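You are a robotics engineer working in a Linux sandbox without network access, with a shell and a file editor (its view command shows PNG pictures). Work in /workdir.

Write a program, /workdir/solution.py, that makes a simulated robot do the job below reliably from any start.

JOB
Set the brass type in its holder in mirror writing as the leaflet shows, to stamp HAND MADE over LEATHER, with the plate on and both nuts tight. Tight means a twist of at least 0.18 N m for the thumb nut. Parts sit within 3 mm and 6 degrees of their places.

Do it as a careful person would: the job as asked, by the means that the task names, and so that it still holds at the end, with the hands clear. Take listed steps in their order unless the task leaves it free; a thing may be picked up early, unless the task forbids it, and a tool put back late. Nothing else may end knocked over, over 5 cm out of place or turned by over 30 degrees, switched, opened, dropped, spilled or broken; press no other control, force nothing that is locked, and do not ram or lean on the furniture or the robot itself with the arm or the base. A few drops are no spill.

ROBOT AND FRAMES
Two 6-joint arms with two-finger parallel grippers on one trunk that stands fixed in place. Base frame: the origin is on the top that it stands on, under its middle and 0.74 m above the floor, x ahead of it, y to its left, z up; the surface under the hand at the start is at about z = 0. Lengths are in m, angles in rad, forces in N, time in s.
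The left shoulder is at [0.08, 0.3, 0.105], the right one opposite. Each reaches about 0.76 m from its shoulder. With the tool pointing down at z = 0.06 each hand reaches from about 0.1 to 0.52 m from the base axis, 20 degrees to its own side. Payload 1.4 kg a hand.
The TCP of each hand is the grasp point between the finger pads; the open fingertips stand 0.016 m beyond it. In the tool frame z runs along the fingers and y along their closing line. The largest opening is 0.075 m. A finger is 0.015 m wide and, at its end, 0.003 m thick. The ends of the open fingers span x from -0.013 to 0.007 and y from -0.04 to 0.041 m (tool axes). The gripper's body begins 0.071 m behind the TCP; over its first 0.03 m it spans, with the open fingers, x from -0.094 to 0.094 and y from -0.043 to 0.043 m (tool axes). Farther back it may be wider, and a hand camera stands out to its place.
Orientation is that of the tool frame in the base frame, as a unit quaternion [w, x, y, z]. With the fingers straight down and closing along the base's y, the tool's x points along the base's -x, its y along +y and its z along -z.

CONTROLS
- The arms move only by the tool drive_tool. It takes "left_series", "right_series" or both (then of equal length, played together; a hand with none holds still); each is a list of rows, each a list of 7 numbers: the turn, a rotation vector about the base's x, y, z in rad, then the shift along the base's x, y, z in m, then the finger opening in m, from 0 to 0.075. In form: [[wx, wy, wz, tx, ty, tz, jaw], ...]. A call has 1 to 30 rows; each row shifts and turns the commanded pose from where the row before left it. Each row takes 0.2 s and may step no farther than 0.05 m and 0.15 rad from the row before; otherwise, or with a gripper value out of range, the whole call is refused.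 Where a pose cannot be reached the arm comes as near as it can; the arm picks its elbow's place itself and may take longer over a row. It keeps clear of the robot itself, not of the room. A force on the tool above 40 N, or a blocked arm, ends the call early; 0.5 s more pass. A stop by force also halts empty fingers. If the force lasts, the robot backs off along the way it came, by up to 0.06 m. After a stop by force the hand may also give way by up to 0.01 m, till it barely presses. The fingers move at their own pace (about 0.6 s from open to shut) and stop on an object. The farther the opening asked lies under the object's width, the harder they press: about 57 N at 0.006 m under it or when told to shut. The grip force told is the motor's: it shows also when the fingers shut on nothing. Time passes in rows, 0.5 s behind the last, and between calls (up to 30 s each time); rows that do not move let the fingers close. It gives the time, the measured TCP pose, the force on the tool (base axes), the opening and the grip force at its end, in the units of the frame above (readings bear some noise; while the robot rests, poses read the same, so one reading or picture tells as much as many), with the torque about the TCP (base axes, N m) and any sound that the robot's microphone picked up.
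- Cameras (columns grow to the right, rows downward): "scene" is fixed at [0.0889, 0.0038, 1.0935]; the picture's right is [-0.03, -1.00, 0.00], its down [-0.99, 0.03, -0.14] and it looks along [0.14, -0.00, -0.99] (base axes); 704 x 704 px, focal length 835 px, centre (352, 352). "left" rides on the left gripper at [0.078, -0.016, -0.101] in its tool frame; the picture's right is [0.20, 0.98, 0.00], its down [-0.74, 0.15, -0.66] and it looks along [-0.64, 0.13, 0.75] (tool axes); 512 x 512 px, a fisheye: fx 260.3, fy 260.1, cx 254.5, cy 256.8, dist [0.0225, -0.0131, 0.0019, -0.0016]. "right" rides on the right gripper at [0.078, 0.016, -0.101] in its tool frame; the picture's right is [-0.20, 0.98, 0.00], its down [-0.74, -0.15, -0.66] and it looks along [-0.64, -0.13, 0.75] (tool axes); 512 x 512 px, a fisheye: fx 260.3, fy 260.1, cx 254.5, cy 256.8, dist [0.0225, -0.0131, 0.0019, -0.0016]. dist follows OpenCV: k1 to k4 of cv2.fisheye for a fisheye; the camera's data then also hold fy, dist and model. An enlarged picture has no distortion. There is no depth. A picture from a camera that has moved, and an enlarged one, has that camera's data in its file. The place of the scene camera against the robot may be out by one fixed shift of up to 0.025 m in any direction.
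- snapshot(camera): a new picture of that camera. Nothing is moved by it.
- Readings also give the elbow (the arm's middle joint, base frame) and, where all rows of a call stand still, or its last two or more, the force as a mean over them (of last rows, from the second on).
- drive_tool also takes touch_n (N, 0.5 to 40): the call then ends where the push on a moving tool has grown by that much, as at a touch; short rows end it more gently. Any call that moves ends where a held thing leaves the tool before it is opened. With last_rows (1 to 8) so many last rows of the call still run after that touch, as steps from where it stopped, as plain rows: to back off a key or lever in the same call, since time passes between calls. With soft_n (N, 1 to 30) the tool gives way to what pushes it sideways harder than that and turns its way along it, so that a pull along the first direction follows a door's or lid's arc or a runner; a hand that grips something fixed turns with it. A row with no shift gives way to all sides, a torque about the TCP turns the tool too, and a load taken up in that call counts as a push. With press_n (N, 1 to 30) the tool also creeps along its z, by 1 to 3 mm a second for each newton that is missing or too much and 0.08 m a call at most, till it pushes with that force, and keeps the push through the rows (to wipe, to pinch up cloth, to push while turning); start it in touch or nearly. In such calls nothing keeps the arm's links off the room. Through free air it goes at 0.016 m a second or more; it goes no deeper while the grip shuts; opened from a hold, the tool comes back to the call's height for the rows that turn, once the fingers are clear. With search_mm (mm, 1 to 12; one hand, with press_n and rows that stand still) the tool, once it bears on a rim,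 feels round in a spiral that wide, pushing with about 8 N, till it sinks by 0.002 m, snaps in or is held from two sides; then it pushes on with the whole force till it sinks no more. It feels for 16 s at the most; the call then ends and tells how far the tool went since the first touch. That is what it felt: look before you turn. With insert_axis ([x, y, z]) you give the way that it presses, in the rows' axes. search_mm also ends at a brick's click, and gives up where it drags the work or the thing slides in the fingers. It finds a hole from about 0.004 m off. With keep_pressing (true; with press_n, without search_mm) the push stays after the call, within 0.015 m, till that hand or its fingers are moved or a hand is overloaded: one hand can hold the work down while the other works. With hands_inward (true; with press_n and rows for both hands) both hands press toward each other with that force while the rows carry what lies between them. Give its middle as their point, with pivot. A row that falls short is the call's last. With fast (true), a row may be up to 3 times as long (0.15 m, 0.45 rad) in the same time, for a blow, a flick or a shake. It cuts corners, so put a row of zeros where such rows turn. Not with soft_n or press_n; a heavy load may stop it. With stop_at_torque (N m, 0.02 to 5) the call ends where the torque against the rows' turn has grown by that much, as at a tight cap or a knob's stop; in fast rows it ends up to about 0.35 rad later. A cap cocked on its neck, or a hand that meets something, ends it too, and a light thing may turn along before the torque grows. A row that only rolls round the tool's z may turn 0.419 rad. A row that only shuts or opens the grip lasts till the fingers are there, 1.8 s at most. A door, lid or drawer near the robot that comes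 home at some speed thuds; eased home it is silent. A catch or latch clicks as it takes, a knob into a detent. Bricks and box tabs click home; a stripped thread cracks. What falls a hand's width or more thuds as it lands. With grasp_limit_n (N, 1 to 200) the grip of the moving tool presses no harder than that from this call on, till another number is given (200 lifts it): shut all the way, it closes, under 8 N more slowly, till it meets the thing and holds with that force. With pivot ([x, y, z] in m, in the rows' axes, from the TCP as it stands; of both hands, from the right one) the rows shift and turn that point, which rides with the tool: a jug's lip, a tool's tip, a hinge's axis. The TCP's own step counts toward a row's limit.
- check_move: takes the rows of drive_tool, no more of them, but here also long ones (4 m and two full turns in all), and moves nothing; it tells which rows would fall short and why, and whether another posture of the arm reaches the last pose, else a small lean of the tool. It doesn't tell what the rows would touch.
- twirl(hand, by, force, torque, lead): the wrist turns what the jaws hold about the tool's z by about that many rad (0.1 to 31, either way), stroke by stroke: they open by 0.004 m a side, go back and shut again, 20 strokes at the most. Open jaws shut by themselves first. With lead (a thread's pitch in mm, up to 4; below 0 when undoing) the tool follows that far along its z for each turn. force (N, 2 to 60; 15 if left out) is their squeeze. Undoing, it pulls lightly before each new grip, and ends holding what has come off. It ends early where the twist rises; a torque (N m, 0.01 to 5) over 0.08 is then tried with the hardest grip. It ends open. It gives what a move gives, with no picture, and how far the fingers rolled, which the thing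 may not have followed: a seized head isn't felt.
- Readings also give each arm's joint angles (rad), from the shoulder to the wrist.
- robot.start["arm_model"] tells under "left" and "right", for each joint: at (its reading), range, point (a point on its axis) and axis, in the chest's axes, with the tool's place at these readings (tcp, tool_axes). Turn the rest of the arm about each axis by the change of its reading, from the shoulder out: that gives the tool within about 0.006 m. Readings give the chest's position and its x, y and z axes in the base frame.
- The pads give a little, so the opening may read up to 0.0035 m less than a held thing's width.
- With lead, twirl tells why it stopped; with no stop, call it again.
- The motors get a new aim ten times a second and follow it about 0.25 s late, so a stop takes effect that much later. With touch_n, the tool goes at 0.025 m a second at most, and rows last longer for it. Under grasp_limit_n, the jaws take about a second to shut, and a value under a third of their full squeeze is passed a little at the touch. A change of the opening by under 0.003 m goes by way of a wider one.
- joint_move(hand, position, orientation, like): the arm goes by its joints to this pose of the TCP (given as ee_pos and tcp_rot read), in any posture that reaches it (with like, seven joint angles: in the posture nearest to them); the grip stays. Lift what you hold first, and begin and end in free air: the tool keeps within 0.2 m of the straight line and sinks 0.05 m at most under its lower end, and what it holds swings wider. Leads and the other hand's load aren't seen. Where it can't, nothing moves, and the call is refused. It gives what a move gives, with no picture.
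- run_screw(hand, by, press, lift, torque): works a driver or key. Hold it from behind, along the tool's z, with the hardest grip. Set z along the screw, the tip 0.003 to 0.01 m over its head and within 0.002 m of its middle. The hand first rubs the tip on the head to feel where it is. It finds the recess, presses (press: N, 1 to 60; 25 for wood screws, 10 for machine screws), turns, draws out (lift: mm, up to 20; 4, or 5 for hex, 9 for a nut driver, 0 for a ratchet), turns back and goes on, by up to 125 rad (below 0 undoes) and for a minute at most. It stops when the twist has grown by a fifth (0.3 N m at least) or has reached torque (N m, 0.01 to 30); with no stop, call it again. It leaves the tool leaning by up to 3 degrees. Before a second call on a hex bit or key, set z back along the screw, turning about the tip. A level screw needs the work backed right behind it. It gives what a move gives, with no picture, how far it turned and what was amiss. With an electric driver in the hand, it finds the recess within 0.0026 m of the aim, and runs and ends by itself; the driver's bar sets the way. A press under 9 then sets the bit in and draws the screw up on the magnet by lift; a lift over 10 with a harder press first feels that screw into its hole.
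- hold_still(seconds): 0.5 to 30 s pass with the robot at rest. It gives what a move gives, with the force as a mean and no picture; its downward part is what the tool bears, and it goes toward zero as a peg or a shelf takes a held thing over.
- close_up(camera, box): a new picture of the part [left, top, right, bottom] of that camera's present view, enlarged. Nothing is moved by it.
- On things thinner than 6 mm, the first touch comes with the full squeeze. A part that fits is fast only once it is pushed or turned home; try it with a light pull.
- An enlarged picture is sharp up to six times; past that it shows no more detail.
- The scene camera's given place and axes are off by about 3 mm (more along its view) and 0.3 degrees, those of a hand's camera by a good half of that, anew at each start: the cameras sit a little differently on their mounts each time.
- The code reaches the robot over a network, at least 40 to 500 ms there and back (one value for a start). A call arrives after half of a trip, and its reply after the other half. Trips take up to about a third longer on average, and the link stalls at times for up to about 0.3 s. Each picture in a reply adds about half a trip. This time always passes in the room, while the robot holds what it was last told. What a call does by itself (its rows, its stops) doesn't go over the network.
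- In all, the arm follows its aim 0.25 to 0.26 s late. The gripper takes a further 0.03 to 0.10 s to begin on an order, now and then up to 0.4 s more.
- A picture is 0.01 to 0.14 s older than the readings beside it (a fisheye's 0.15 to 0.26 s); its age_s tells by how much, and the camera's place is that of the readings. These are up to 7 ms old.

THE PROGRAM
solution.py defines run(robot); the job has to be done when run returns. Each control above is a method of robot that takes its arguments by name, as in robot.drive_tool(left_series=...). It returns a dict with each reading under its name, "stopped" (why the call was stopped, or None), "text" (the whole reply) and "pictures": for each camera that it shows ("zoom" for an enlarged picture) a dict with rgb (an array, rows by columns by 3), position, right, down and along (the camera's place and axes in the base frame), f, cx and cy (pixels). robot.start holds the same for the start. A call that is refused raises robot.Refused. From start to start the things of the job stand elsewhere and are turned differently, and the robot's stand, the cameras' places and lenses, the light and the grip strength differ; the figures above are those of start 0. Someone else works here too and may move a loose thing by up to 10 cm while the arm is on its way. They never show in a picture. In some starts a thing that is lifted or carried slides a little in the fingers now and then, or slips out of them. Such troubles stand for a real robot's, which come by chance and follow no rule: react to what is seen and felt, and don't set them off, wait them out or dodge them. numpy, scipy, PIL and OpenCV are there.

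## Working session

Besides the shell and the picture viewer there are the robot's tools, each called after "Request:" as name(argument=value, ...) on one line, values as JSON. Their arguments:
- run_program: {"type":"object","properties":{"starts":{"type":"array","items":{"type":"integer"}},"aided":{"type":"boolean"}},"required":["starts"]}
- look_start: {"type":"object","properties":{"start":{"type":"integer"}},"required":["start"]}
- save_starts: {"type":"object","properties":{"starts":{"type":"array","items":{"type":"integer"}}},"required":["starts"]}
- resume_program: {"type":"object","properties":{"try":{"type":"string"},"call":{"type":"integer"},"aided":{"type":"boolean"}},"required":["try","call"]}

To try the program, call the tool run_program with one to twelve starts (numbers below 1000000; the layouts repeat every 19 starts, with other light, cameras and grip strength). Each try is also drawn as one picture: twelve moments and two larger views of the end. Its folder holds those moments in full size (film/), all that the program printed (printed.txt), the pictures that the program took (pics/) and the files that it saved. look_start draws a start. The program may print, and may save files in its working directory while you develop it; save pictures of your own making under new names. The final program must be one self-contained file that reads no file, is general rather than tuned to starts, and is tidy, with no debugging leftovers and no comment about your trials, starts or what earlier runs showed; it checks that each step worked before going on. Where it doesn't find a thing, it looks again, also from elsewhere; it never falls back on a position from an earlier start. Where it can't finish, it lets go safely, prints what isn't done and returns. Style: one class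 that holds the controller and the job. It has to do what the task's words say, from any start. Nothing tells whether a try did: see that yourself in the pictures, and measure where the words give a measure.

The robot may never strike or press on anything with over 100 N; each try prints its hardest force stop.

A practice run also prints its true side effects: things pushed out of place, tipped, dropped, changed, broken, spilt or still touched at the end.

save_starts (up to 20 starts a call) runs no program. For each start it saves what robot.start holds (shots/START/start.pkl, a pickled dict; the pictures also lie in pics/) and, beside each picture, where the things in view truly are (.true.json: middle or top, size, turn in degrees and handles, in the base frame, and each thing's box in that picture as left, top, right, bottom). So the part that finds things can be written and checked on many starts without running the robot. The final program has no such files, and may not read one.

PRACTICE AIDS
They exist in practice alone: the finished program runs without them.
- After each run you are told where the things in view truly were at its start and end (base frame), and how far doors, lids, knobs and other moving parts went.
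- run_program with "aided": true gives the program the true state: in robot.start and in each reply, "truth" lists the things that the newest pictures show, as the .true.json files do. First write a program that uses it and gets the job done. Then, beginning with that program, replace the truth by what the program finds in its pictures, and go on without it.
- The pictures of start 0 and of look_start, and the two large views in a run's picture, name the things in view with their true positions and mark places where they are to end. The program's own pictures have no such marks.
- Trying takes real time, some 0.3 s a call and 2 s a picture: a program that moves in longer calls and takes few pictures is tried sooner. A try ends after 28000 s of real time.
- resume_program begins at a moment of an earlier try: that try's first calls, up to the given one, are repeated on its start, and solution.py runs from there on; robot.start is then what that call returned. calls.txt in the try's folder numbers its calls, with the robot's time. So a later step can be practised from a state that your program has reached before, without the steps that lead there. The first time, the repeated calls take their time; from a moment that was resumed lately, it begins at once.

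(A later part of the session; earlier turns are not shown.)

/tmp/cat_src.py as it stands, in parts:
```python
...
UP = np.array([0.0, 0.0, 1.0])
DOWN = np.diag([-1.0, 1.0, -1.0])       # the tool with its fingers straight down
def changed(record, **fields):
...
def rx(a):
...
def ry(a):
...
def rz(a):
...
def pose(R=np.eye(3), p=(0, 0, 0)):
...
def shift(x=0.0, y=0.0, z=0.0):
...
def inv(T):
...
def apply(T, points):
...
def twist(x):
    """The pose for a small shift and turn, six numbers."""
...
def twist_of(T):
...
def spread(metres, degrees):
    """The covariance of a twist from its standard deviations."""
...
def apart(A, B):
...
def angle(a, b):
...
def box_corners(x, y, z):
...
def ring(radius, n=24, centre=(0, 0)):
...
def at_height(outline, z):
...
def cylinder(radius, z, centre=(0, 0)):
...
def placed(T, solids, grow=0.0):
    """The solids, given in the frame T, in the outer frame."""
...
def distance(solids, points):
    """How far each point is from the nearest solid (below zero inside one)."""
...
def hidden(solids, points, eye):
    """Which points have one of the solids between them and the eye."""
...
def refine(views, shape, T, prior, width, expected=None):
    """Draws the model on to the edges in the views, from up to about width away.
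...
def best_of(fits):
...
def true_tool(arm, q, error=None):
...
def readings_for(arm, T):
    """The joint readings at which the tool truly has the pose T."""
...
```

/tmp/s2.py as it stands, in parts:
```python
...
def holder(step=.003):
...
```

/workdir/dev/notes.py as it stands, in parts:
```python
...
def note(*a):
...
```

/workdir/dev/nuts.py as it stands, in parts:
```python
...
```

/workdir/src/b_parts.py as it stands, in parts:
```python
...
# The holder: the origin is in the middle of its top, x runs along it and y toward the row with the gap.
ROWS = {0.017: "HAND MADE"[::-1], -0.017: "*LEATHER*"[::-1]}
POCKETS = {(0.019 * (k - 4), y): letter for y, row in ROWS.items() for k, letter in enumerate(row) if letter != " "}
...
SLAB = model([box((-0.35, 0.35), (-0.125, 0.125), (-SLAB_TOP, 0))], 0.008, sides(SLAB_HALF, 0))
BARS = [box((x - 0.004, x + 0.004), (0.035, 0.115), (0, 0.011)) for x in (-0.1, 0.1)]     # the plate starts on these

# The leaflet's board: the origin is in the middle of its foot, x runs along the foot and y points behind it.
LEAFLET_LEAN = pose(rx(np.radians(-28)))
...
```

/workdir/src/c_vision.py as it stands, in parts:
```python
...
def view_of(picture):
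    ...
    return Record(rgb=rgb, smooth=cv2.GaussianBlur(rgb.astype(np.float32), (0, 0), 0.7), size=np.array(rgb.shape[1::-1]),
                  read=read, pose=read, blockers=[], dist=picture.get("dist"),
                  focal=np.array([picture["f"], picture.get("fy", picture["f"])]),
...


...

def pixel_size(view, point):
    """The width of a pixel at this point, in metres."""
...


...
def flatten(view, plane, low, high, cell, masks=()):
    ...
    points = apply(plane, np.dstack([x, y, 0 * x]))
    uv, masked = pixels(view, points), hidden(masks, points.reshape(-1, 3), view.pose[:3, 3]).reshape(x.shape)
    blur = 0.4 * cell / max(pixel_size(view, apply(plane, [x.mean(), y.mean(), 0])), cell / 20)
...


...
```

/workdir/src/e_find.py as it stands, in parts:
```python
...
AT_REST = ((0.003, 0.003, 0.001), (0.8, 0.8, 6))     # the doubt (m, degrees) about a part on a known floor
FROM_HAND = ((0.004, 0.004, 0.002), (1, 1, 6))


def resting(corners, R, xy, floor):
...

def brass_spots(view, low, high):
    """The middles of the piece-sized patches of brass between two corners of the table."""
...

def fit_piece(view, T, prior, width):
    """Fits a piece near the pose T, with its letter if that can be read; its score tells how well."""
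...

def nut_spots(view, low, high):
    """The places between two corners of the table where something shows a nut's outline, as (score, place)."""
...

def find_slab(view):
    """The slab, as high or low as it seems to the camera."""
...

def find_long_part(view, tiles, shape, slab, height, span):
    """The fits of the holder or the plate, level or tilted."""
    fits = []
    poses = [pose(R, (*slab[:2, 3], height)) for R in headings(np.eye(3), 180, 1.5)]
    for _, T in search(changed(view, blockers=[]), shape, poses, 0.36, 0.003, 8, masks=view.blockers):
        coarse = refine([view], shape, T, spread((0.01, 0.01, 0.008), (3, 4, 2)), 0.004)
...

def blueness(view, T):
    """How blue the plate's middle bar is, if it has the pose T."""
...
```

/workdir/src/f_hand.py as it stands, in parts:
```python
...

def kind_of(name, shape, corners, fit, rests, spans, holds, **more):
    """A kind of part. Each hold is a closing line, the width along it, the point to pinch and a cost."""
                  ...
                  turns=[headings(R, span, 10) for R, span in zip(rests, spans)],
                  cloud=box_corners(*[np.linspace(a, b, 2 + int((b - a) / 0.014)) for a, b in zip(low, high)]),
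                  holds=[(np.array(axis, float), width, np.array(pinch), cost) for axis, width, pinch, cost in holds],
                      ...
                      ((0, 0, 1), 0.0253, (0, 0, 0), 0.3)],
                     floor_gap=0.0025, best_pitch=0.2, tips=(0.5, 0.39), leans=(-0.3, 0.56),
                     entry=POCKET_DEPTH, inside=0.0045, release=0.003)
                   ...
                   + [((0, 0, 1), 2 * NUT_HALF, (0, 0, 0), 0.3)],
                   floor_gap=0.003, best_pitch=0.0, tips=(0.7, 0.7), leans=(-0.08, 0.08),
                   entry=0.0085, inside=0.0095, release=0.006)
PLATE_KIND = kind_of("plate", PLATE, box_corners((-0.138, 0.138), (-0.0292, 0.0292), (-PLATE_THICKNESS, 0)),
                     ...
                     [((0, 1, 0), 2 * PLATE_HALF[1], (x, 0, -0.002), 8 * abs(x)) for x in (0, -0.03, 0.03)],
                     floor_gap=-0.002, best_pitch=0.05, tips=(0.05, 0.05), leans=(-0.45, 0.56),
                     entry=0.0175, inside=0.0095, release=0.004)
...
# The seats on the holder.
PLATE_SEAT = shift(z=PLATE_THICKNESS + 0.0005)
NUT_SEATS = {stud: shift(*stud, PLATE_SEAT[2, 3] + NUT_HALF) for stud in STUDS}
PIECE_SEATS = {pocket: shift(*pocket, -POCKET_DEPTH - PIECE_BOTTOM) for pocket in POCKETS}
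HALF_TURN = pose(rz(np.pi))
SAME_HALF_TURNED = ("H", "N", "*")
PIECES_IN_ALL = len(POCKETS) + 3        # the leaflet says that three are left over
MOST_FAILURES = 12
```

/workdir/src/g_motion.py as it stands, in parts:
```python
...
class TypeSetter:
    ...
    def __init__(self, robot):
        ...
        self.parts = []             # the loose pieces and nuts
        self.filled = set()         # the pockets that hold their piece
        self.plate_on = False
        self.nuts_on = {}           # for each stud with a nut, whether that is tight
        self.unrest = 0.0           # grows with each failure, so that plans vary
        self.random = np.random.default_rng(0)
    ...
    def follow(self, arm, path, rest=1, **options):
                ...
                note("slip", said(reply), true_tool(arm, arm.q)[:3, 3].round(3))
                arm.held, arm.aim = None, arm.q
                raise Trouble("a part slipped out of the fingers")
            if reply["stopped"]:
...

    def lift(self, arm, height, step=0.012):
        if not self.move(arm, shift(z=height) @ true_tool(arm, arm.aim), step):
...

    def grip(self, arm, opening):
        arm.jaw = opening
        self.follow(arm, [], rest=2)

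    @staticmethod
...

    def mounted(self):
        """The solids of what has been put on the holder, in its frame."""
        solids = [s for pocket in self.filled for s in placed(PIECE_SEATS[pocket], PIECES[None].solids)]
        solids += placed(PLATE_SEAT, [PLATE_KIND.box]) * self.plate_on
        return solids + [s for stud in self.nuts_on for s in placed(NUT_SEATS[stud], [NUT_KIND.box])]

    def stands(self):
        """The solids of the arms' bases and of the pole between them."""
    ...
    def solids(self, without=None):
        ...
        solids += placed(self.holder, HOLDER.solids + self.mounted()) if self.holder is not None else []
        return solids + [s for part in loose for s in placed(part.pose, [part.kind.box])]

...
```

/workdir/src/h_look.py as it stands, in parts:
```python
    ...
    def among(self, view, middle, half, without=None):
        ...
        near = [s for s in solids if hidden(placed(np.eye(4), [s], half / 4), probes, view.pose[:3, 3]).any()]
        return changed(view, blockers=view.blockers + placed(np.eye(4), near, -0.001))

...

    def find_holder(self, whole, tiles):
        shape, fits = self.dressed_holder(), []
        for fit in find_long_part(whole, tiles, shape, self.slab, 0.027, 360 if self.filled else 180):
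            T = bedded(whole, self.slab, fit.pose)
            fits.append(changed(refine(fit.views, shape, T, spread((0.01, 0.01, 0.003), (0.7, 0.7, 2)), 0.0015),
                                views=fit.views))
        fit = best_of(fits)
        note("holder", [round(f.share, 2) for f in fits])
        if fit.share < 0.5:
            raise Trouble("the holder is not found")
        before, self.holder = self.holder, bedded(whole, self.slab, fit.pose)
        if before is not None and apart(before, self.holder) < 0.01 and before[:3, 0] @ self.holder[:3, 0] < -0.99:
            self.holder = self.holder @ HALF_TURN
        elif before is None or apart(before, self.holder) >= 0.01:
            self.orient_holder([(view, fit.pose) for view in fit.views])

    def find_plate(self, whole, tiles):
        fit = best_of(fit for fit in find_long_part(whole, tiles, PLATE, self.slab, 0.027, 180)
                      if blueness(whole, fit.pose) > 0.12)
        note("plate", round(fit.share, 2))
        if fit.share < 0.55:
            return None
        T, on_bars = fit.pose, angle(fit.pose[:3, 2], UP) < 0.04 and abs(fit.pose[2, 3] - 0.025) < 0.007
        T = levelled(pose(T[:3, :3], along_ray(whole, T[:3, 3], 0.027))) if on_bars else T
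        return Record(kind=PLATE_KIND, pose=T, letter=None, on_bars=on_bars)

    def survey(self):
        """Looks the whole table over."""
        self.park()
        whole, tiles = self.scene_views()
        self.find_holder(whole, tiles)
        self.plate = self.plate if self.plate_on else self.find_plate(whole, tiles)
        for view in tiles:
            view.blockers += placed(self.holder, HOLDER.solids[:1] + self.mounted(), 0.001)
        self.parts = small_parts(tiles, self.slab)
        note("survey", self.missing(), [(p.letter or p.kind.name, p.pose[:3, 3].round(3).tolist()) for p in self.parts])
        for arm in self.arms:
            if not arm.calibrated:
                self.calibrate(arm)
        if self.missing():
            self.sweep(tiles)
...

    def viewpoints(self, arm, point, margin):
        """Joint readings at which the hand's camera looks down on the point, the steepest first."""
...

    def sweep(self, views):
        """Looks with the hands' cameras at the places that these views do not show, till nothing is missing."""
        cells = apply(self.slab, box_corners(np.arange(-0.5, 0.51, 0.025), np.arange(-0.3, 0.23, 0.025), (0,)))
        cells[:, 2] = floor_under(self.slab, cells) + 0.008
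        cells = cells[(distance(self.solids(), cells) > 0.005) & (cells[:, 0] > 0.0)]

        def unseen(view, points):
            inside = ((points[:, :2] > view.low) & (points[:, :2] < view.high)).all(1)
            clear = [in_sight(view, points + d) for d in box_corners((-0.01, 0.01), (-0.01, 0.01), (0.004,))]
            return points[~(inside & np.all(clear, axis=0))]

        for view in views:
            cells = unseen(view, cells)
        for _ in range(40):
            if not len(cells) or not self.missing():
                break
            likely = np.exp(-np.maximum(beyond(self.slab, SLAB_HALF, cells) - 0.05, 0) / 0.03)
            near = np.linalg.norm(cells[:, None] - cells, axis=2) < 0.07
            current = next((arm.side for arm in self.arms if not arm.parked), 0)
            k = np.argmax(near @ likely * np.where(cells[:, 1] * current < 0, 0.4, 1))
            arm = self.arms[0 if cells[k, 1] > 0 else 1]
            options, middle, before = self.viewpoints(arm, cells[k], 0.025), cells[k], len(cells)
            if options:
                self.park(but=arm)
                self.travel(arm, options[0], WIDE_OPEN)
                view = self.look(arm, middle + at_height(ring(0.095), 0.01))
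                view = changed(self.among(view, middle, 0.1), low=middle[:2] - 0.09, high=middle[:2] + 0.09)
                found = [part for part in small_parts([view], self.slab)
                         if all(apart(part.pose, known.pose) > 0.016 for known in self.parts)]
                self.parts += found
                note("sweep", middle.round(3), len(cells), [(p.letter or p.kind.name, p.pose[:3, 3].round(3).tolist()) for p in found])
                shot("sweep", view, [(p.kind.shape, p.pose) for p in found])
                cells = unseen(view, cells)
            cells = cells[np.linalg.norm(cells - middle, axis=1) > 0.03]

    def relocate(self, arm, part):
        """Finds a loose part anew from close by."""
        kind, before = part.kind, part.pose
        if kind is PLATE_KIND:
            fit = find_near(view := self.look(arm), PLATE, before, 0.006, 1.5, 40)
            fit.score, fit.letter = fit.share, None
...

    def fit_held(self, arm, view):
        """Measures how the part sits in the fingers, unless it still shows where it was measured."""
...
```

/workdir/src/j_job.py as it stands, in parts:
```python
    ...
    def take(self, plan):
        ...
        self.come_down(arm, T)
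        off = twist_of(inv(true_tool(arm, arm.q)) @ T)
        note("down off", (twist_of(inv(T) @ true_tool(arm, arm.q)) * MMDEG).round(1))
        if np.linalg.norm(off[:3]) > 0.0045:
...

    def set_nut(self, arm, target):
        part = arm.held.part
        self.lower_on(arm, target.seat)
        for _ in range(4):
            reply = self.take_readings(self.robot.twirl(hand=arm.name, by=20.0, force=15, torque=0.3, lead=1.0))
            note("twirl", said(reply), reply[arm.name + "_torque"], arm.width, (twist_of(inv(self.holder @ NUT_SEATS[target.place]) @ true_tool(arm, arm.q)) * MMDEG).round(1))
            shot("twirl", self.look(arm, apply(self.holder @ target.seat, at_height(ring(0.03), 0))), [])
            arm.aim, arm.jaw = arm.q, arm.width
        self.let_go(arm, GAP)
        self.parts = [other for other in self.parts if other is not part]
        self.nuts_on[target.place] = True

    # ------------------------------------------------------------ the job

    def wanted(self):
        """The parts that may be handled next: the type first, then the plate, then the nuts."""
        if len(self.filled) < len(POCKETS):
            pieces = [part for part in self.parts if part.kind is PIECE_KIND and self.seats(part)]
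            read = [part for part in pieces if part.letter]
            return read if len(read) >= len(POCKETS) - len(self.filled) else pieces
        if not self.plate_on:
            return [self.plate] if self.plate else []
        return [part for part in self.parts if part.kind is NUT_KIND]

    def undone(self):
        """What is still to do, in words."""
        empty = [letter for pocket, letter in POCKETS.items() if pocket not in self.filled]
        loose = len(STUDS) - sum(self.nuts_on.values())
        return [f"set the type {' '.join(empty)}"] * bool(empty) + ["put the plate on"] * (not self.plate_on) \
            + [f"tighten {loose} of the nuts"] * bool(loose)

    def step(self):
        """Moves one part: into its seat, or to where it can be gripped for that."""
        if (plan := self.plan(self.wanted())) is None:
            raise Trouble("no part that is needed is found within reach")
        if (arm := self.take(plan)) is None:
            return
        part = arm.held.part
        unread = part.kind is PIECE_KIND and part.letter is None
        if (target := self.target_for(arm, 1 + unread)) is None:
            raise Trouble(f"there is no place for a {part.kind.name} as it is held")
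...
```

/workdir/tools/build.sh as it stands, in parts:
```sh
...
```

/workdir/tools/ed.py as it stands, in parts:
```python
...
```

```bash
cd /workdir; cat > /tmp/e.py <<'E'
exec(open('/workdir/tools/ed.py').read())
sub('src/f_hand.py','''PLATE_SEAT = shift(z=PLATE_THICKNESS + 0.0005)''','''PLATE_SEAT = shift(z=PLATE_THICKNESS)''',
'''HALF_TURN = pose(rz(np.pi))
''','''NUT_GRIP = pose(DOWN, PAD + 0.0035 * UP)        # the tool over a nut's seat while it turns the nut
NUT_OPENING, TIGHT = 2 * NUT_RADIUS + 0.014, 0.28
HALF_TURN = pose(rz(np.pi))
''',"entry=0.0085, inside=0.0095, release=0.006)","entry=0.009, inside=0.0072, release=0.003)")
sub('src/g_motion.py','''placed(NUT_SEATS[stud], [NUT_KIND.box])]

    def stands''','''placed(NUT_SEATS[stud], [cylinder(NUT_RADIUS, (-0.005, 0.01))])]

    def stands''',
'''    def grip(self, arm, opening):
        arm.jaw = opening
        self.follow(arm, [], rest=2)
''','''    def grip(self, arm, opening, force=200):
        arm.jaw = opening
        self.follow(arm, [], rest=2, grasp_limit_n=force)
''',
'''    def lift(self, arm, height''','''    def home_in(self, arm, T):
        """Makes up for what the hand lacks of the pose T, if that is much; gives the twist that is still lacking."""
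        for _ in range(2):
            if apart(true_tool(arm, arm.q), T) > 0.0028:
                note("home in", (twist_of(inv(T) @ true_tool(arm, arm.q)) * MMDEG).round(1))
                arm.aim = arm.q
                self.move(arm, T, step=0.003)
        return twist_of(inv(true_tool(arm, arm.q)) @ T)

    def lift(self, arm, height''')
sub('src/j_job.py','''        off = twist_of(inv(true_tool(arm, arm.q)) @ T)
''','''        off = self.home_in(arm, T)
''')
between('src/j_job.py','    def set_nut','    # ------------------------------------------------------------ the job','''    def set_nut(self, arm, target):
        part = arm.held.part
        self.lower_on(arm, target.seat)
        self.let_go(arm, GAP)
        self.parts = [other for other in self.parts if other is not part]
        self.nuts_on[target.place] = False

    def tighten(self, stud):
        """Turns the nut down its stud stroke by stroke, till it is on the plate and resists a firm twist."""
        arm, stroke = self.stroke_round(stud)
        self.park(but=arm)
        self.hover(arm, self.holder @ stroke[0], NUT_OPENING)
        height = self.nut_height(arm, stud)
        for _ in range(8):
            path = [readings_for(arm, self.holder @ T) for T in stroke]
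            arm.aim = arm.q
            self.come_down(arm, self.holder @ stroke[0])
            for _ in range(3):
                self.grip(arm, 0.0, 12)
                note("nut grip %.1f" % (arm.width * 1000), (twist_of(inv(self.holder @ stroke[0]) @ true_tool(arm, arm.q)) * MMDEG).round(1), DEV.last[arm.name + "_finger_force"])
                free = self.follow(arm, path[1:], stop_at_torque=0.12)
                k = np.argmin(np.linalg.norm(np.array(path) - arm.q, axis=1))
                note("stroke", free, k, len(path), (twist_of(inv(self.holder @ stroke[k]) @ true_tool(arm, arm.q)) * MMDEG).round(1), DEV.last[arm.name + "_torque"], DEV.last[arm.name + "_contact_force"], said(DEV.last))
                self.grip(arm, NUT_OPENING)
                self.follow(arm, path[k::-1])
                if not free:
                    break
            self.lift(arm, LOOKOUT)
            height = self.nut_height(arm, stud)
            if not free and height < 0.0012:
                break
        for _ in range(2):
            arm.aim = arm.q
            self.come_down(arm, self.holder @ stroke[0])
            self.grip(arm, 0.0)
            fine = np.linspace(path[0], path[6], 29)
            free = self.follow(arm, fine[1:], stop_at_torque=TIGHT)
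            k = np.argmin(np.linalg.norm(fine - arm.q, axis=1))
            note("firm", free, k, DEV.last[arm.name + "_torque"], DEV.last[arm.name + "_contact_force"], said(DEV.last))
            self.grip(arm, NUT_OPENING)
            self.lift(arm, LOOKOUT)
            self.nut_height(arm, stud)
        self.nuts_on[stud] = True

''')
sub('src/j_job.py','''        if (plan := self.plan(self.wanted())) is None:
''','''        for stud in (stud for stud, tight in self.nuts_on.items() if not tight):
            return self.tighten(stud)
        if (plan := self.plan(self.wanted())) is None:
''')
open('src/i_plan.py','a').write('''
    def stroke_round(self, stud):
        """The arm that can turn farthest round a stud, and its tool's poses on the holder for one such stroke."""
        room, strokes = self.obstacles(), []
        poses = [NUT_SEATS[stud] @ pose(rz(-a)) @ NUT_GRIP for a in np.arange(0, 4 * np.pi, 0.135)]
        for arm in self.arms:
            runs = itertools.groupby(poses, lambda T: self.strain(arm, self.holder @ T, NUT_OPENING, room) < np.inf)
            strokes += [(arm, list(run)[1:-1]) for free, run in runs if free]
        arm, stroke = max(strokes, key=lambda s: len(s[1]) * (1.3 - 0.3 * s[0].parked), default=(None, []))
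        note("stroke", arm and arm.name, len(stroke))
        if len(stroke) < 7:
            raise Trouble("a nut is out of reach")
        return arm, stroke
''')
open('src/h_look.py','a').write('''
    def nut_height(self, arm, stud):
        """How high the nut on this stud stands over the plate."""
        view = self.look(arm, apply(self.holder, at_height(ring(0.06, centre=stud), 0.005)))
        self.fit_holder(view)
        seat = self.holder @ NUT_SEATS[stud]
        fit = best_of(refine([view], NUT, seat @ shift(z=z), spread((0.0004, 0.0004, 0.002), 1), 0.001)
                      for z in np.arange(0, 0.009, 0.0015))
        note("nut share %.2f" % fit.share, (twist_of(inv(seat) @ fit.pose) * MMDEG).round(2))
        shot("nut", view, [(NUT, fit.pose), (self.dressed_holder(), self.holder)])
        if fit.share < 0.55:
            del self.nuts_on[stud]
            raise Trouble("a nut is not on its stud")
        return (inv(seat) @ fit.pose)[2, 3]
''')
open('dev/nuts.py','w').write('''DEV.keep={'sight','held','rel','nut'}
def main(job):
    TypeSetter.wanted=lambda s:[p for p in s.parts if p.kind is NUT_KIND] if s.plate_on else [s.plate]
    for _ in range(7):
        if sum(job.nuts_on.values())==2: break
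        job.step()
    job.park()
''')
E
python3 /tmp/e.py; python3 tools/state.py runs/017_start0/state0058.pkl; sh tools/build.sh dev/state.py dev/nuts.py; sed -n 1,3p runs/017_start0/calls.txt; sed -n 56,60p runs/017_start0/calls.txt | cut -c1-150
```

```text
1944 solution.py
1 5.0 s drive_tool
2 5.2 s snapshot
3 5.9 s close_up
56 156.9 s snapshot
57 158.7 s drive_tool
58 160.5 s drive_tool
59 164.9 s drive_tool
60 165.2 s close_up
```

Request:
resume_program(try="017_start0", call=58)

```text
start 0: the program ran to its end; ended at 175 s after 7 calls; force stops 0; side effects: none; picture: runs/018_start0/film.png
truly, at the start (base frame, m): type holder middle [0.305, -0.095, 0.027], turned -90.0 degrees; letter h type middle [0.206, -0.302, 0.009], turned -84.0 degrees; letter a type middle [0.423, -0.41, 0.025], turned 125.0 degrees; letter n type middle [0.219, -0.185, 0.013], turned -98.0 degrees; letter d type middle [0.189, 0.197, 0.013], turned 55.0 degrees; letter m type middle [0.208, -0.219, 0.013], turned -113.0 degrees; letter a type middle [0.375, 0.244, 0.025], turned 95.0 degrees; letter d type middle [0.293, 0.236, 0.025], turned 101.0 degrees; letter e type middle [0.372, 0.019, 0.025], turned -70.0 degrees; diamond type middle [0.502, 0.209, 0.013], turned 98.0 degrees; letter l type middle [0.518, -0.022, 0.008], turned -137.0 degrees; letter e type middle [0.2, -0.34, 0.013], turned -3.0 degrees; letter a type middle [0.183, 0.001, 0.013], turned -1.0 degrees; letter t type middle [0.369, -0.03, 0.025], turned -155.0 degrees; letter e type middle [0.373, -0.071, 0.025], turned -125.0 degrees; letter r type middle [0.498, 0.142, 0.013], turned -67.0 degrees
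truly, at the end (base frame, m): type holder middle [0.305, -0.095, 0.027], turned -90.0 degrees; letter h type middle [0.206, -0.302, 0.009], turned -84.0 degrees; letter a type middle [0.423, -0.41, 0.025], turned 125.0 degrees; letter n type middle [0.219, -0.185, 0.013], turned -98.0 degrees; letter d type middle [0.189, 0.197, 0.013], turned 55.0 degrees; letter m type middle [0.208, -0.219, 0.013], turned -113.0 degrees; letter a type middle [0.375, 0.244, 0.025], turned 95.0 degrees; letter d type middle [0.293, 0.236, 0.025], turned 102.0 degrees; letter e type middle [0.372, 0.019, 0.025], turned -70.0 degrees; diamond type middle [0.502, 0.209, 0.013], turned 98.0 degrees; letter l type middle [0.518, -0.022, 0.008], turned -137.0 degrees; letter e type middle [0.2, -0.34, 0.013], turned -3.0 degrees; letter a type middle [0.183, 0.001, 0.013], turned -1.0 degrees; letter t type middle [0.369, -0.03, 0.025], turned -155.0 degrees; letter h type middle [0.513, -0.407, 0.008], turned -61.0 degrees; letter e type middle [0.373, -0.071, 0.025], turned -125.0 degrees
CRASH ^^^^^^^^^^^^^^^^^^
  File "solution.py", line 1724, in lower_on
    self.hover(arm, seated())
    ~~~~~~~~~~^^^^^^^^^^^^^^^
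  File "solution.py", line 1067, in hover
    self.travel(arm, top, opening, path)
    ~~~~~~~~~~~^^^^^^^^^^^^^^^^^^^^^^^^^
  File "solution.py", line 1129, in travel
    if not self.follow(arm, [*path, *onward]) or apart(true_tool(arm, arm.q), true_tool(arm, arm.aim)) > 0.02:
           ~~~~~~~~~~~^^^^^^^^^^^^^^^^^^^^^^^
  File "solution.py", line 1037, in follow
    raise Trouble("a part slipped out of the fingers")
<run_path>.Trouble: a part slipped out of the fingers
```

```bash
cd /workdir; cut -c1-400 runs/018_start0/log.txt | head -12; ls runs/018_start0 runs/018_start0/film; cat runs/018_start0/calls.txt | tail -8
```

```text
58 0/34 take nut right moves 1 cost 0.66 [ 0.204 -0.401  0.005] tool pitch 0 side -0 head -180
58 0/34 travel right 13 least 0.022
60 165/40 relocate None None score 0.77 [-0.1 -0.1  1.8  0.1  0.9 -0.1]
60 165/40 above 1.7 moved [ 0.8 -0.3  0. ]
61 168/42 down off [-0.3  0.6 -0.3  0.1 -0.   0.2]
62 169/43 width 24.1 of 25.5
64 171/47 held near 0.63
64 171/47 held share 0.76 n 207 [-0.18  0.42  3.14 -0.64  0.7  -0.09] y 0.42
64 171/47 seat (0.122, 0.0) pitch 1 side 1 head -180
64 171/47 travel right 8 least 0.020
65 174/50 slip right joints allow a turn about the tool's z of: [1.745, -2.443] | stopped in row 10 (right hand): the held thing left the tool; the commanded pose is now the measured one [ 0.296 -0.226  0.094]
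65 174/50 Traceback (most recent call last):
runs/018_start0:
calls.txt
film
film.png
log.txt
pics
printed.txt
raw.pkl
s0060_rel.jpg
s0064_held.jpg
solution.py
state0058.pkl
v0060_rel.pkl
v0064_held.pkl

runs/018_start0/film:
00_132s.png
01_141s.png
02_141s.png
03_149s.png
04_149s.png
05_157s.png
06_157s.png
07_165s.png
08_165s.png
09_174s.png
10_174s.png
11_175s.png
58 160.5 s drive_tool
59 164.9 s drive_tool
60 165.2 s close_up
61 167.8 s drive_tool
62 169.2 s drive_tool
63 170.9 s drive_tool
64 171.2 s close_up
65 174.4 s drive_tool
```

View /workdir/runs/018_start0/film.png

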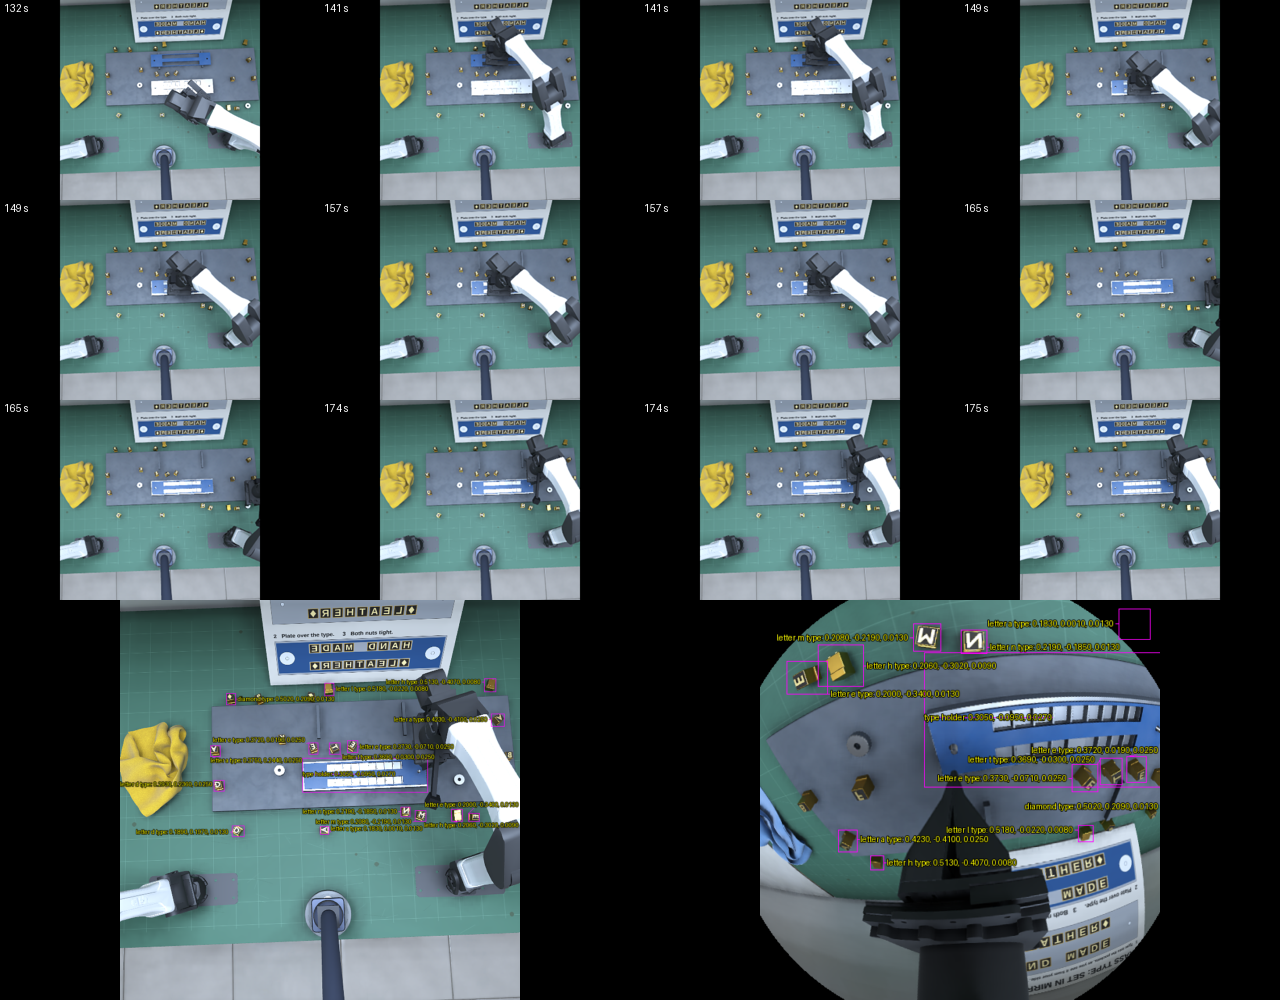

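```bash
cd /workdir; cat > /tmp/e.py <<'E'
exec(open('/workdir/tools/ed.py').read())
sub('src/c_vision.py','read=read, pose=read, blockers=[], dist','read=read, pose=read, blockers=[], decoys=[], dist',
'''def pixel_size(''','''def covered(view, solids, points):
    """Which points are in line with one of the solids, before or behind it."""
    return hidden(solids, 2 * points - view.pose[:3, 3], view.pose[:3, 3])


def pixel_size(''')
sub('src/e_find.py','''FROM_HAND = ((0.004, 0.004, 0.002), (1, 1, 6))
''','''FROM_HAND = ((0.004, 0.004, 0.002), (1, 1, 6))
ASKEW = (0.006, 8)
''')
between('src/e_find.py','def brass_spots','def fit_piece','''def brass_spots(view, z, masks):
    """The middles, at the height z, of the piece-sized patches of brass in the view's part of the table."""
    cell = 0.002
    image, shown = flatten(view, shift(z=z), view.low, view.high, cell, masks)
    brass = brassiness(image) * shown
    near, around = cv2.GaussianBlur(brass, (0, 0), 3), cv2.blur(brass, (41, 41))
    j, i = np.nonzero((near == cv2.dilate(near, np.ones((7, 7)))) & (near > 0.2) & (around < 0.45))
    return at_height(np.c_[i, j] * cell + view.low, z)[np.argsort(-near[j, i])]


def brass_match(view, T):
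    """How much of a piece's outline is filled with brass, and how much of the strip round it."""
    inside = apply(T, box_corners(*[np.linspace(-h, h, 5) for h in (0.0065, 0.0065, 0.0105)]))
    around = apply(T, box_corners(*[np.linspace(-h, h, 7) for h in (0.0105, 0.0115, 0.015)]))
    around = around[~covered(view, placed(T, PIECES[None].solids, 0.001) + view.decoys, around)]
    shown = [points[in_sight(view, points)] for points in (inside, around)]
    return [float(brassiness(colours(view, points)).mean()) if len(points) else 0.0 for points in shown]


''')
between('src/e_find.py','def nut_spots','def find_slab','''def part_askew(view, kind, spot, reach):
    """The piece or nut that shows near this spot at any height, tipped any way about a level axis."""
    best = Record(score=-1.0)
    for z in (0.014, 0.028, 0.042, 0.056):
        middle = along_ray(view, spot, z)
        if in_sight(view, middle + box_corners(*[(-0.007, 0.007)] * 3)).any():
            for _, T in search(view, kind.shape, [pose(R, middle) for R in kind.tumbles], reach, 0.0009, 8, 70):
                best = max(best, kind.fit(view, T, ASKEW, 0.0018), key=lambda fit: fit.score)
    return best


def nut_spots(view, z):
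    """The places at the height z in the view's part of the table that show a nut's outline, as (score, place)."""
    found, bare, size = [], changed(view, blockers=[]), view.high - view.low
    counts = np.ceil(size / 0.09).astype(int)
    for middle in at_height((np.argwhere(np.ones(counts)) + 0.5) / counts * size + view.low, z):
        for turns in NUT_KIND.turns:
            poses = [pose(R, middle) for R in turns]
            found += search(bare, NUT, poses, 0.05, max(0.0007, pixel_size(view, middle)), 2, 70, alone=0.011)
    return [(score, T[:3, 3]) for score, T in found if score > 0.1 and in_sight(view, T[None, :3, 3] + 0.005 * UP)[0]]


def part_for(kind, fit, askew=False):
    return Record(kind=kind, pose=fit.pose, letter=fit.letter, askew=askew, seen_close=False)


def outlines_of(parts, grow):
    return [s for part in parts for s in placed(part.pose, part.kind.shape.solids, grow)]


def small_parts(views, slab):
    """The pieces and nuts that the views show at rest on the slab or the mat."""
    parts = []

    def add(view, kind, spot, reach):
        if not covered(view, outlines_of(parts, 0.003), spot[None])[0]:
            fit = part_at(view, kind, spot, floors_at(view, slab, spot, 0.006), reach, AT_REST)
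            if fit.score > kind.least_score and all(apart(fit.pose, p.pose) > 0.015 for p in parts):
                parts.append(part_for(kind, fit))

    for view in views:
        for spot in brass_spots(view, 0.02, view.blockers):
            add(view, PIECE_KIND, spot, 0.014)
    spots = [(score, spot, view) for view in views for score, spot in nut_spots(view, 0.012)]
    for score, spot, view in sorted(spots, key=lambda s: -s[0])[:40]:
        add(view, NUT_KIND, spot, 0.005)
    return parts


def stray_part(view, kind, known):
    """A part of this kind, other than the known ones, that the view shows askew or on top of something; or None."""
    masks = view.decoys + outlines_of(known, 0.002)
    if kind is PIECE_KIND:
        spots = brass_spots(view, 0.08, placed(np.eye(4), masks, 0.0))
    else:
        spots = [spot for _, spot in sorted(nut_spots(view, 0.022) + nut_spots(view, 0.042), key=lambda s: -s[0])]
    for spot in [spot for spot in spots if not covered(view, masks, spot[None])[0]][:3]:
        fit = part_askew(view, kind, spot, 0.014)
        note("askew", kind.name, spot.round(3), "%.2f" % fit.score)
        if fit.score > kind.least_score + 0.05 and distance(masks, fit.pose[None, :3, 3])[0] > 0.002:
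            return part_for(kind, fit, askew=True)
    return None


''')
sub('src/e_find.py',"brass_spots(view, 0.08, placed(np.eye(4), masks, 0.0))","brass_spots(view, 0.035, masks)")
sub('src/c_vision.py','''    uv, masked = pixels(view, points), hidden(masks, points.reshape(-1, 3), view.pose[:3, 3]).reshape(x.shape)''',
'''    uv, masked = pixels(view, points), hidden(masks, points.reshape(-1, 3), view.pose[:3, 3]).reshape(x.shape)''')
E
grep -n "flatten(" src/*.py | cut -c1-170
```

```text
src/c_vision.py:52:def flatten(view, plane, low, high, cell, masks=()):
src/c_vision.py:119:    maps, found = edge_maps(*flatten(view, level, low, high, cell, masks)), []
src/e_find.py:43:        face, _ = flatten(view, turned @ shift(z=PIECE_FACE), (-0.0078, -0.0078), (0.0079, 0.0079), 0.0004)
src/e_find.py:63:    image, shown = flatten(view, level, low, high, cell, view.blockers)
```

```bash
cd /workdir; sed -i 's/brass_spots(view, 0.035, masks)/brass_spots(view, 0.0, masks)/' /tmp/e.py; cat >> /tmp/e.py <<'E'
sub('src/e_find.py','''def find_long_part(view, tiles, shape, slab, height, span):
    """The fits of the holder or the plate, level or tilted."""
    fits = []
    poses = [pose(R, (*slab[:2, 3], height)) for R in headings(np.eye(3), 180, 1.5)]
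''','''def find_long_part(view, tiles, shape, slab, span, rest=shift(z=0.027)):
    """The fits of the holder or the plate that lie about as high and as tilted as the pose rest."""
    fits = []
    poses = [pose(R, (*slab[:2, 3], rest[2, 3])) for R in headings(rest[:3, :3], 180, 1.5)]
''',
'''def blueness(''','''def find_plate(view, tiles, slab):
    """The plate, on its bars or wherever else it has come to lie; or None."""
    for rest in (shift(z=0.027), shift(z=0.045), pose(rx(0.4), 0.028 * UP), pose(rx(-0.4), 0.028 * UP)):
        fit = best_of(fit for fit in find_long_part(view, tiles, PLATE, slab, 180, rest) if blueness(view, fit.pose) > 0.12)
        note("plate", round(fit.share, 2), fit.share and fit.pose[:3, 3].round(3))
        if fit.share > 0.6:
            plate = part_for(PLATE_KIND, changed(fit, letter=None), angle(fit.pose[:3, 2], UP) > 0.04)
            plate.on_bars = not plate.askew and abs(fit.pose[2, 3] - PLATE_ON_BARS) < 0.006
            if plate.on_bars:
                plate.pose = levelled(pose(fit.pose[:3, :3], along_ray(view, fit.pose[:3, 3], PLATE_ON_BARS)))
            return plate
    return None


def blueness(''')
sub('src/b_parts.py','''    # the plate starts on these
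''','''    # the plate starts on these
PLATE_ON_BARS = 0.027
''','''ROWS = {''','''SPARES = "BFK"      # the leaflet says that these are left over
ROWS = {''')
sub('src/f_hand.py','''PIECES_IN_ALL = len(POCKETS) + 3        # the leaflet says that three are left over
MOST_FAILURES = 12
''','''PATIENCE = 24       # so many steps in a row may bring the job no further
''','''                  cloud=box''','''                  tumbles=[R for axis in level_axes for a in np.radians(np.arange(0, tumble, 12))
                           for R in headings(rx(a) @ axis, 180, 10)],
                  cloud=box''',
'def kind_of(name, shape, corners, fit, rests, spans, holds, **more):','def kind_of(name, shape, corners, fit, rests, spans, holds, level_axes=(), tumble=0, **more):',
'''                     floor_gap=0.0025, best''','''                     level_axes=(np.eye(3), rz(np.pi / 2), ry(np.pi / 2)), tumble=360, least_score=0.55,
                     floor_gap=0.0025, best''',
'''                   floor_gap=0.003, best''','''                   level_axes=(np.eye(3),), tumble=180, least_score=0.62,
                   floor_gap=0.003, best''',
'''                     floor_gap=-0.002, best''','''                     least_score=0.55, floor_gap=-0.002, best''')
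sub('src/g_motion.py','''        self.filled = set()  ''','''        self.doubted = []           # the places where a part was lost, or was not found from close by
        self.filled = set()  ''',
'''        self.unrest = 0.0           # grows with each failure, so that plans vary''','''        self.unrest = 0.0           # grows while the job comes no further, so that plans vary''',
'''                arm.held, arm.aim = None, arm.q
''','''                self.forget(arm.held.part, true_tool(arm, arm.q)[:3, 3])
                arm.held, arm.aim = None, arm.q
''')
between('src/h_look.py','    def find_holder','    def viewpoints','''    def find_holder(self, whole, tiles):
        """Looks for the holder in a whole view and its enlarged tiles; tells whether it is there."""
        shape, fits = self.dressed_holder(), []
        for fit in find_long_part(whole, tiles, shape, self.slab, 360 if self.filled else 180):
            T = bedded(whole, self.slab, fit.pose)
            fits.append(changed(refine(fit.views, shape, T, spread((0.01, 0.01, 0.003), (0.7, 0.7, 2)), 0.0015),
                                views=fit.views))
        fit = best_of(fits)
        note("holder", [round(f.share, 2) for f in fits])
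        if fit.share < 0.5:
            return False
        before, self.holder = self.holder, bedded(whole, self.slab, fit.pose)
        if before is not None and apart(before, self.holder) < 0.01 and before[:3, 0] @ self.holder[:3, 0] < -0.99:
            self.holder = self.holder @ HALF_TURN
        elif before is None or apart(before, self.holder) >= 0.01:
            self.orient_holder([(view, fit.pose) for view in fit.views])
        return True

    def overviews(self):
        """Each half of the slab as a hand's camera shows it from high up."""
        for arm in self.arms:
            for q in self.viewpoints(arm, apply(self.slab, (-0.12 * arm.side, 0, 0.08)), 0.06)[:1]:
                self.park(but=arm)
                self.travel(arm, q, WIDE_OPEN)
                yield self.look(arm)

    def survey(self):
        """Looks the whole table over: with the scene camera, and with the hands' for what that does not show."""
        self.park()
        whole, tiles = self.scene_views()
        if not self.plate_on:
            self.plate = find_plate(whole, tiles, self.slab)
        on_top = [self.plate] if self.plate and not self.plate_on and not self.plate.on_bars else []
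        masked = [changed(view, blockers=view.blockers + outlines_of(on_top, 0.001)) for view in [whole, *tiles]]
        if not self.find_holder(masked[0], masked[1:]) and not any(self.find_holder(view, [view]) for view in self.overviews()):
            raise Trouble("the holder is not found")
        for view in tiles:
            view.blockers += placed(self.holder, HOLDER.solids[:1] + self.mounted(), 0.001)
            view.blockers += outlines_of([self.plate] if self.plate and not self.plate_on else [], 0.001)
        found = [part for part in small_parts(tiles, self.slab)
                 if all(np.linalg.norm((part.pose[:3, 3] - place)[:2]) > 0.008 for place in self.doubted)]
        self.parts = found + [part for part in self.parts if part.seen_close
                              and all(apart(part.pose, other.pose) > 0.016 for other in found)]
        self.parts = self.parts if self.missing() or len(self.parts) == len(found) else self.trimmed(found)
        note("survey", self.missing(), [(p.letter or p.kind.name, p.pose[:3, 3].round(3).tolist()) for p in self.parts])
        for arm in self.arms:
            if not arm.calibrated:
                self.calibrate(arm)
        for view in self.overviews() if self.plate is None else ():
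            if plate := find_plate(view, [view], self.slab):
                self.plate = plate
                break
        self.sweep(tiles)
        stock = [*SPARES, *(letter for pocket, letter in POCKETS.items() if pocket not in self.filled)]
        letters = [part.letter for part in self.parts]
        for part in self.parts:
            if not part.seen_close and letters.count(part.letter) > stock.count(part.letter):
                part.letter = None

    def lacking(self, kind):
        """How many parts of this kind are not accounted for."""
        loose = len(POCKETS) + len(SPARES) - len(self.filled) if kind is PIECE_KIND else len(STUDS) - len(self.nuts_on)
        return loose - sum(part.kind is kind for part in self.parts)

    def missing(self):
        return [kind for kind in (PIECE_KIND, NUT_KIND) if self.lacking(kind) > 0]

    def forget(self, part, near=None):
        """Strikes a part off the loose ones; if it is lost, it is looked for near that place first."""
        self.parts = [other for other in self.parts if other is not part]
        self.doubted += [] if near is None else [near]

''')
sub('src/h_look.py','''        self.parts = found + [part for part in self.parts if part.seen_close
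                              and all(apart(part.pose, other.pose) > 0.016 for other in found)]
        self.parts = self.parts if self.missing() or len(self.parts) == len(found) else self.trimmed(found)
        note("survey", self.missing(), ''','''        before, self.parts = self.parts, found
        for part in before:
            if part.seen_close and self.lacking(part.kind) > 0 and all(apart(part.pose, p.pose) > 0.016 for p in found):
                self.parts.append(part)
        note("survey", [k.name for k in self.missing()], ''',
'''        return changed(view, blockers=view.blockers + placed(np.eye(4), near, -0.001))''',
'''        decoys = outlines_of([part for part in self.parts if part is not without], 0.002) + placed(self.leaflet, LEAFLET.solids)
        decoys += placed(self.holder, self.mounted(plate=False), 0.002) + placed(np.eye(4), view.blockers, 0.002)
        return changed(view, blockers=view.blockers + placed(np.eye(4), near, -0.001), decoys=decoys)''')
sub('src/g_motion.py','def mounted(self):','def mounted(self, plate=True):',"* self.plate_on\n        return solids + [s for stud","* (plate and self.plate_on)\n        return solids + [s for stud",
"for s in placed(part.pose, [part.kind.box])]","for s in placed(part.pose, [part.kind.box])]")
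between('src/h_look.py','    def sweep','    def fit_held','''    def sweep(self, views):
        """Looks with the hands' cameras till nothing is missing: where a part was lost, and where these views show nothing."""
        cells = apply(self.slab, box_corners(np.arange(-0.5, 0.51, 0.025), np.arange(-0.3, 0.23, 0.025), (0,)))
        cells[:, 2] = floor_under(self.slab, cells) + 0.008
        cells = cells[(distance(self.stands() + placed(self.leaflet, LEAFLET.solids), cells) > 0.005) & (cells[:, 0] > 0.0)]
        under = distance(self.solids(), cells) < 0.003
        cells[under, 2] = 0.04

        def shown(view):
            inside = ((cells[:, :2] > view.low) & (cells[:, :2] < view.high)).all(1)
            return inside & np.all([in_sight(view, cells + d) for d in box_corners(*[(-0.01, 0.01)] * 2, (0.004,))], axis=0)

        likely = np.where(np.any([shown(view) for view in views], axis=0) | under, 0.01, 1.0)
        likely *= np.exp(-np.maximum(beyond(self.slab, SLAB_HALF, cells) - 0.05, 0) / 0.03)
        for place in self.doubted[-2:]:
            likely += 5 * np.exp(-np.linalg.norm((cells - place)[:, :2], axis=1) / 0.04)
        near = np.linalg.norm(cells[:, None, :2] - cells[:, :2], axis=2)
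        for _ in range(24):
            if not self.missing():
                break
            current = next((arm.side for arm in self.arms if not arm.parked), 0)
            k = np.argmax((near < 0.06) @ likely * np.where(cells[:, 1] * current < -0.08, 0.4, 1))
            arms = sorted(self.arms, key=lambda arm: -arm.side * cells[k, 1] + 0.08 * arm.parked)
            arm, options = next(((arm, qs) for arm in arms if (qs := self.viewpoints(arm, cells[k], 0.025))), (None, []))
            if options:
                self.park(but=arm)
                self.travel(arm, options[self.random.integers(1 + int(self.unrest * len(options) / 4) % len(options))], WIDE_OPEN)
                view = self.look(arm, cells[k] + at_height(ring(0.095), 0.01))
                view = changed(self.among(view, cells[k], 0.1), low=cells[k, :2] - 0.09, high=cells[k, :2] + 0.09)
                self.add_parts(view)
                likely[shown(view)] *= 0.03
            likely[near[k] < 0.04] *= 0.1

    def add_parts(self, view):
        """Adds the missing parts that a hand's view shows."""
        found = [part for part in small_parts([view], self.slab) if all(apart(part.pose, p.pose) > 0.016 for p in self.parts)]
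        self.parts += found
        strays = [part for kind in self.missing() if (part := stray_part(view, kind, found))]
        self.parts += strays
        for part in found + strays:
            part.seen_close = True
        note("sweep", ((view.low + view.high) / 2).round(3), [(p.letter or p.kind.name, p.askew, p.pose[:3, 3].round(3).tolist()) for p in found + strays])
        shot("sweep", view, [(p.kind.shape, p.pose) for p in found + strays])

    def relocate(self, arm, part):
        """Finds a loose part anew from close by."""
        kind, before, middle = part.kind, part.pose, part.pose[:3, 3]
        if kind is PLATE_KIND:
            fit = find_near(view := self.look(arm), PLATE, before, 0.006, 1.5 if part.on_bars else 4, 40 if part.on_bars else 160)
            fit.score, fit.letter = fit.share, None
        else:
            view = self.among(self.look(arm, middle + box_corners(*[(-0.024, 0.024)] * 3)), middle, 0.03, part)
            fit = part_at(view, kind, middle, floors_at(view, self.slab, middle, 0.014), 0.016, FROM_HAND)
            tipped = part_askew(view, kind, middle, 0.012) if part.askew or fit.score < 0.65 else fit
            part.askew = tipped.score > fit.score + 0.08
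            fit = tipped if part.askew else fit
        note("relocate", part.letter, getattr(fit, "letter", 0), "score %.2f" % fit.score, (twist_of(inv(before) @ fit.pose) * MMDEG).round(1) if fit.score > 0 else "", "ASKEW" * part.askew)
        shot("rel", view, [(PIECES[fit.letter] if kind is PIECE_KIND else kind.shape, fit.pose)] if fit.score > 0 else [])
        if fit.score < kind.least_score:
            self.forget(part, middle)
            raise Trouble(f"a {kind.name} is not where it was")
        part.pose, part.seen_close = fit.pose, True
        if part.letter and not fit.letter and angle(before[:3, 2], fit.pose[:3, 2]) < 0.5:
            part.pose = fit.pose @ (HALF_TURN if before[:3, 1] @ fit.pose[:3, 1] < 0 else np.eye(4))
        else:
            part.letter = fit.letter
        if kind is not PLATE_KIND and not part.askew:
            lowest = apply(part.pose, kind.corners)[:, 2].min()
            above = lowest - min((0.0, SLAB_TOP), key=lambda floor: abs(lowest - floor))
            part.pose = pose(part.pose[:3, :3], along_ray(view, part.pose[:3, 3], part.pose[2, 3] - above))
            note("above %.1f" % (above * 1000), "moved", ((part.pose - before)[:3, 3] * 1000).round(1))

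''')
E
python3 /tmp/e.py; sed -n '/def sight/,$p' src/h_look.py | head -5; sh tools/build.sh
```

```text
        def sighted(view, *doubt):
            found = []
            for k, mark in enumerate(marks):
                view.pose = true_camera(arm, view.q)
                fit = find_near(view, mark.shape, mark.pose, *doubt)
2033 solution.py
```

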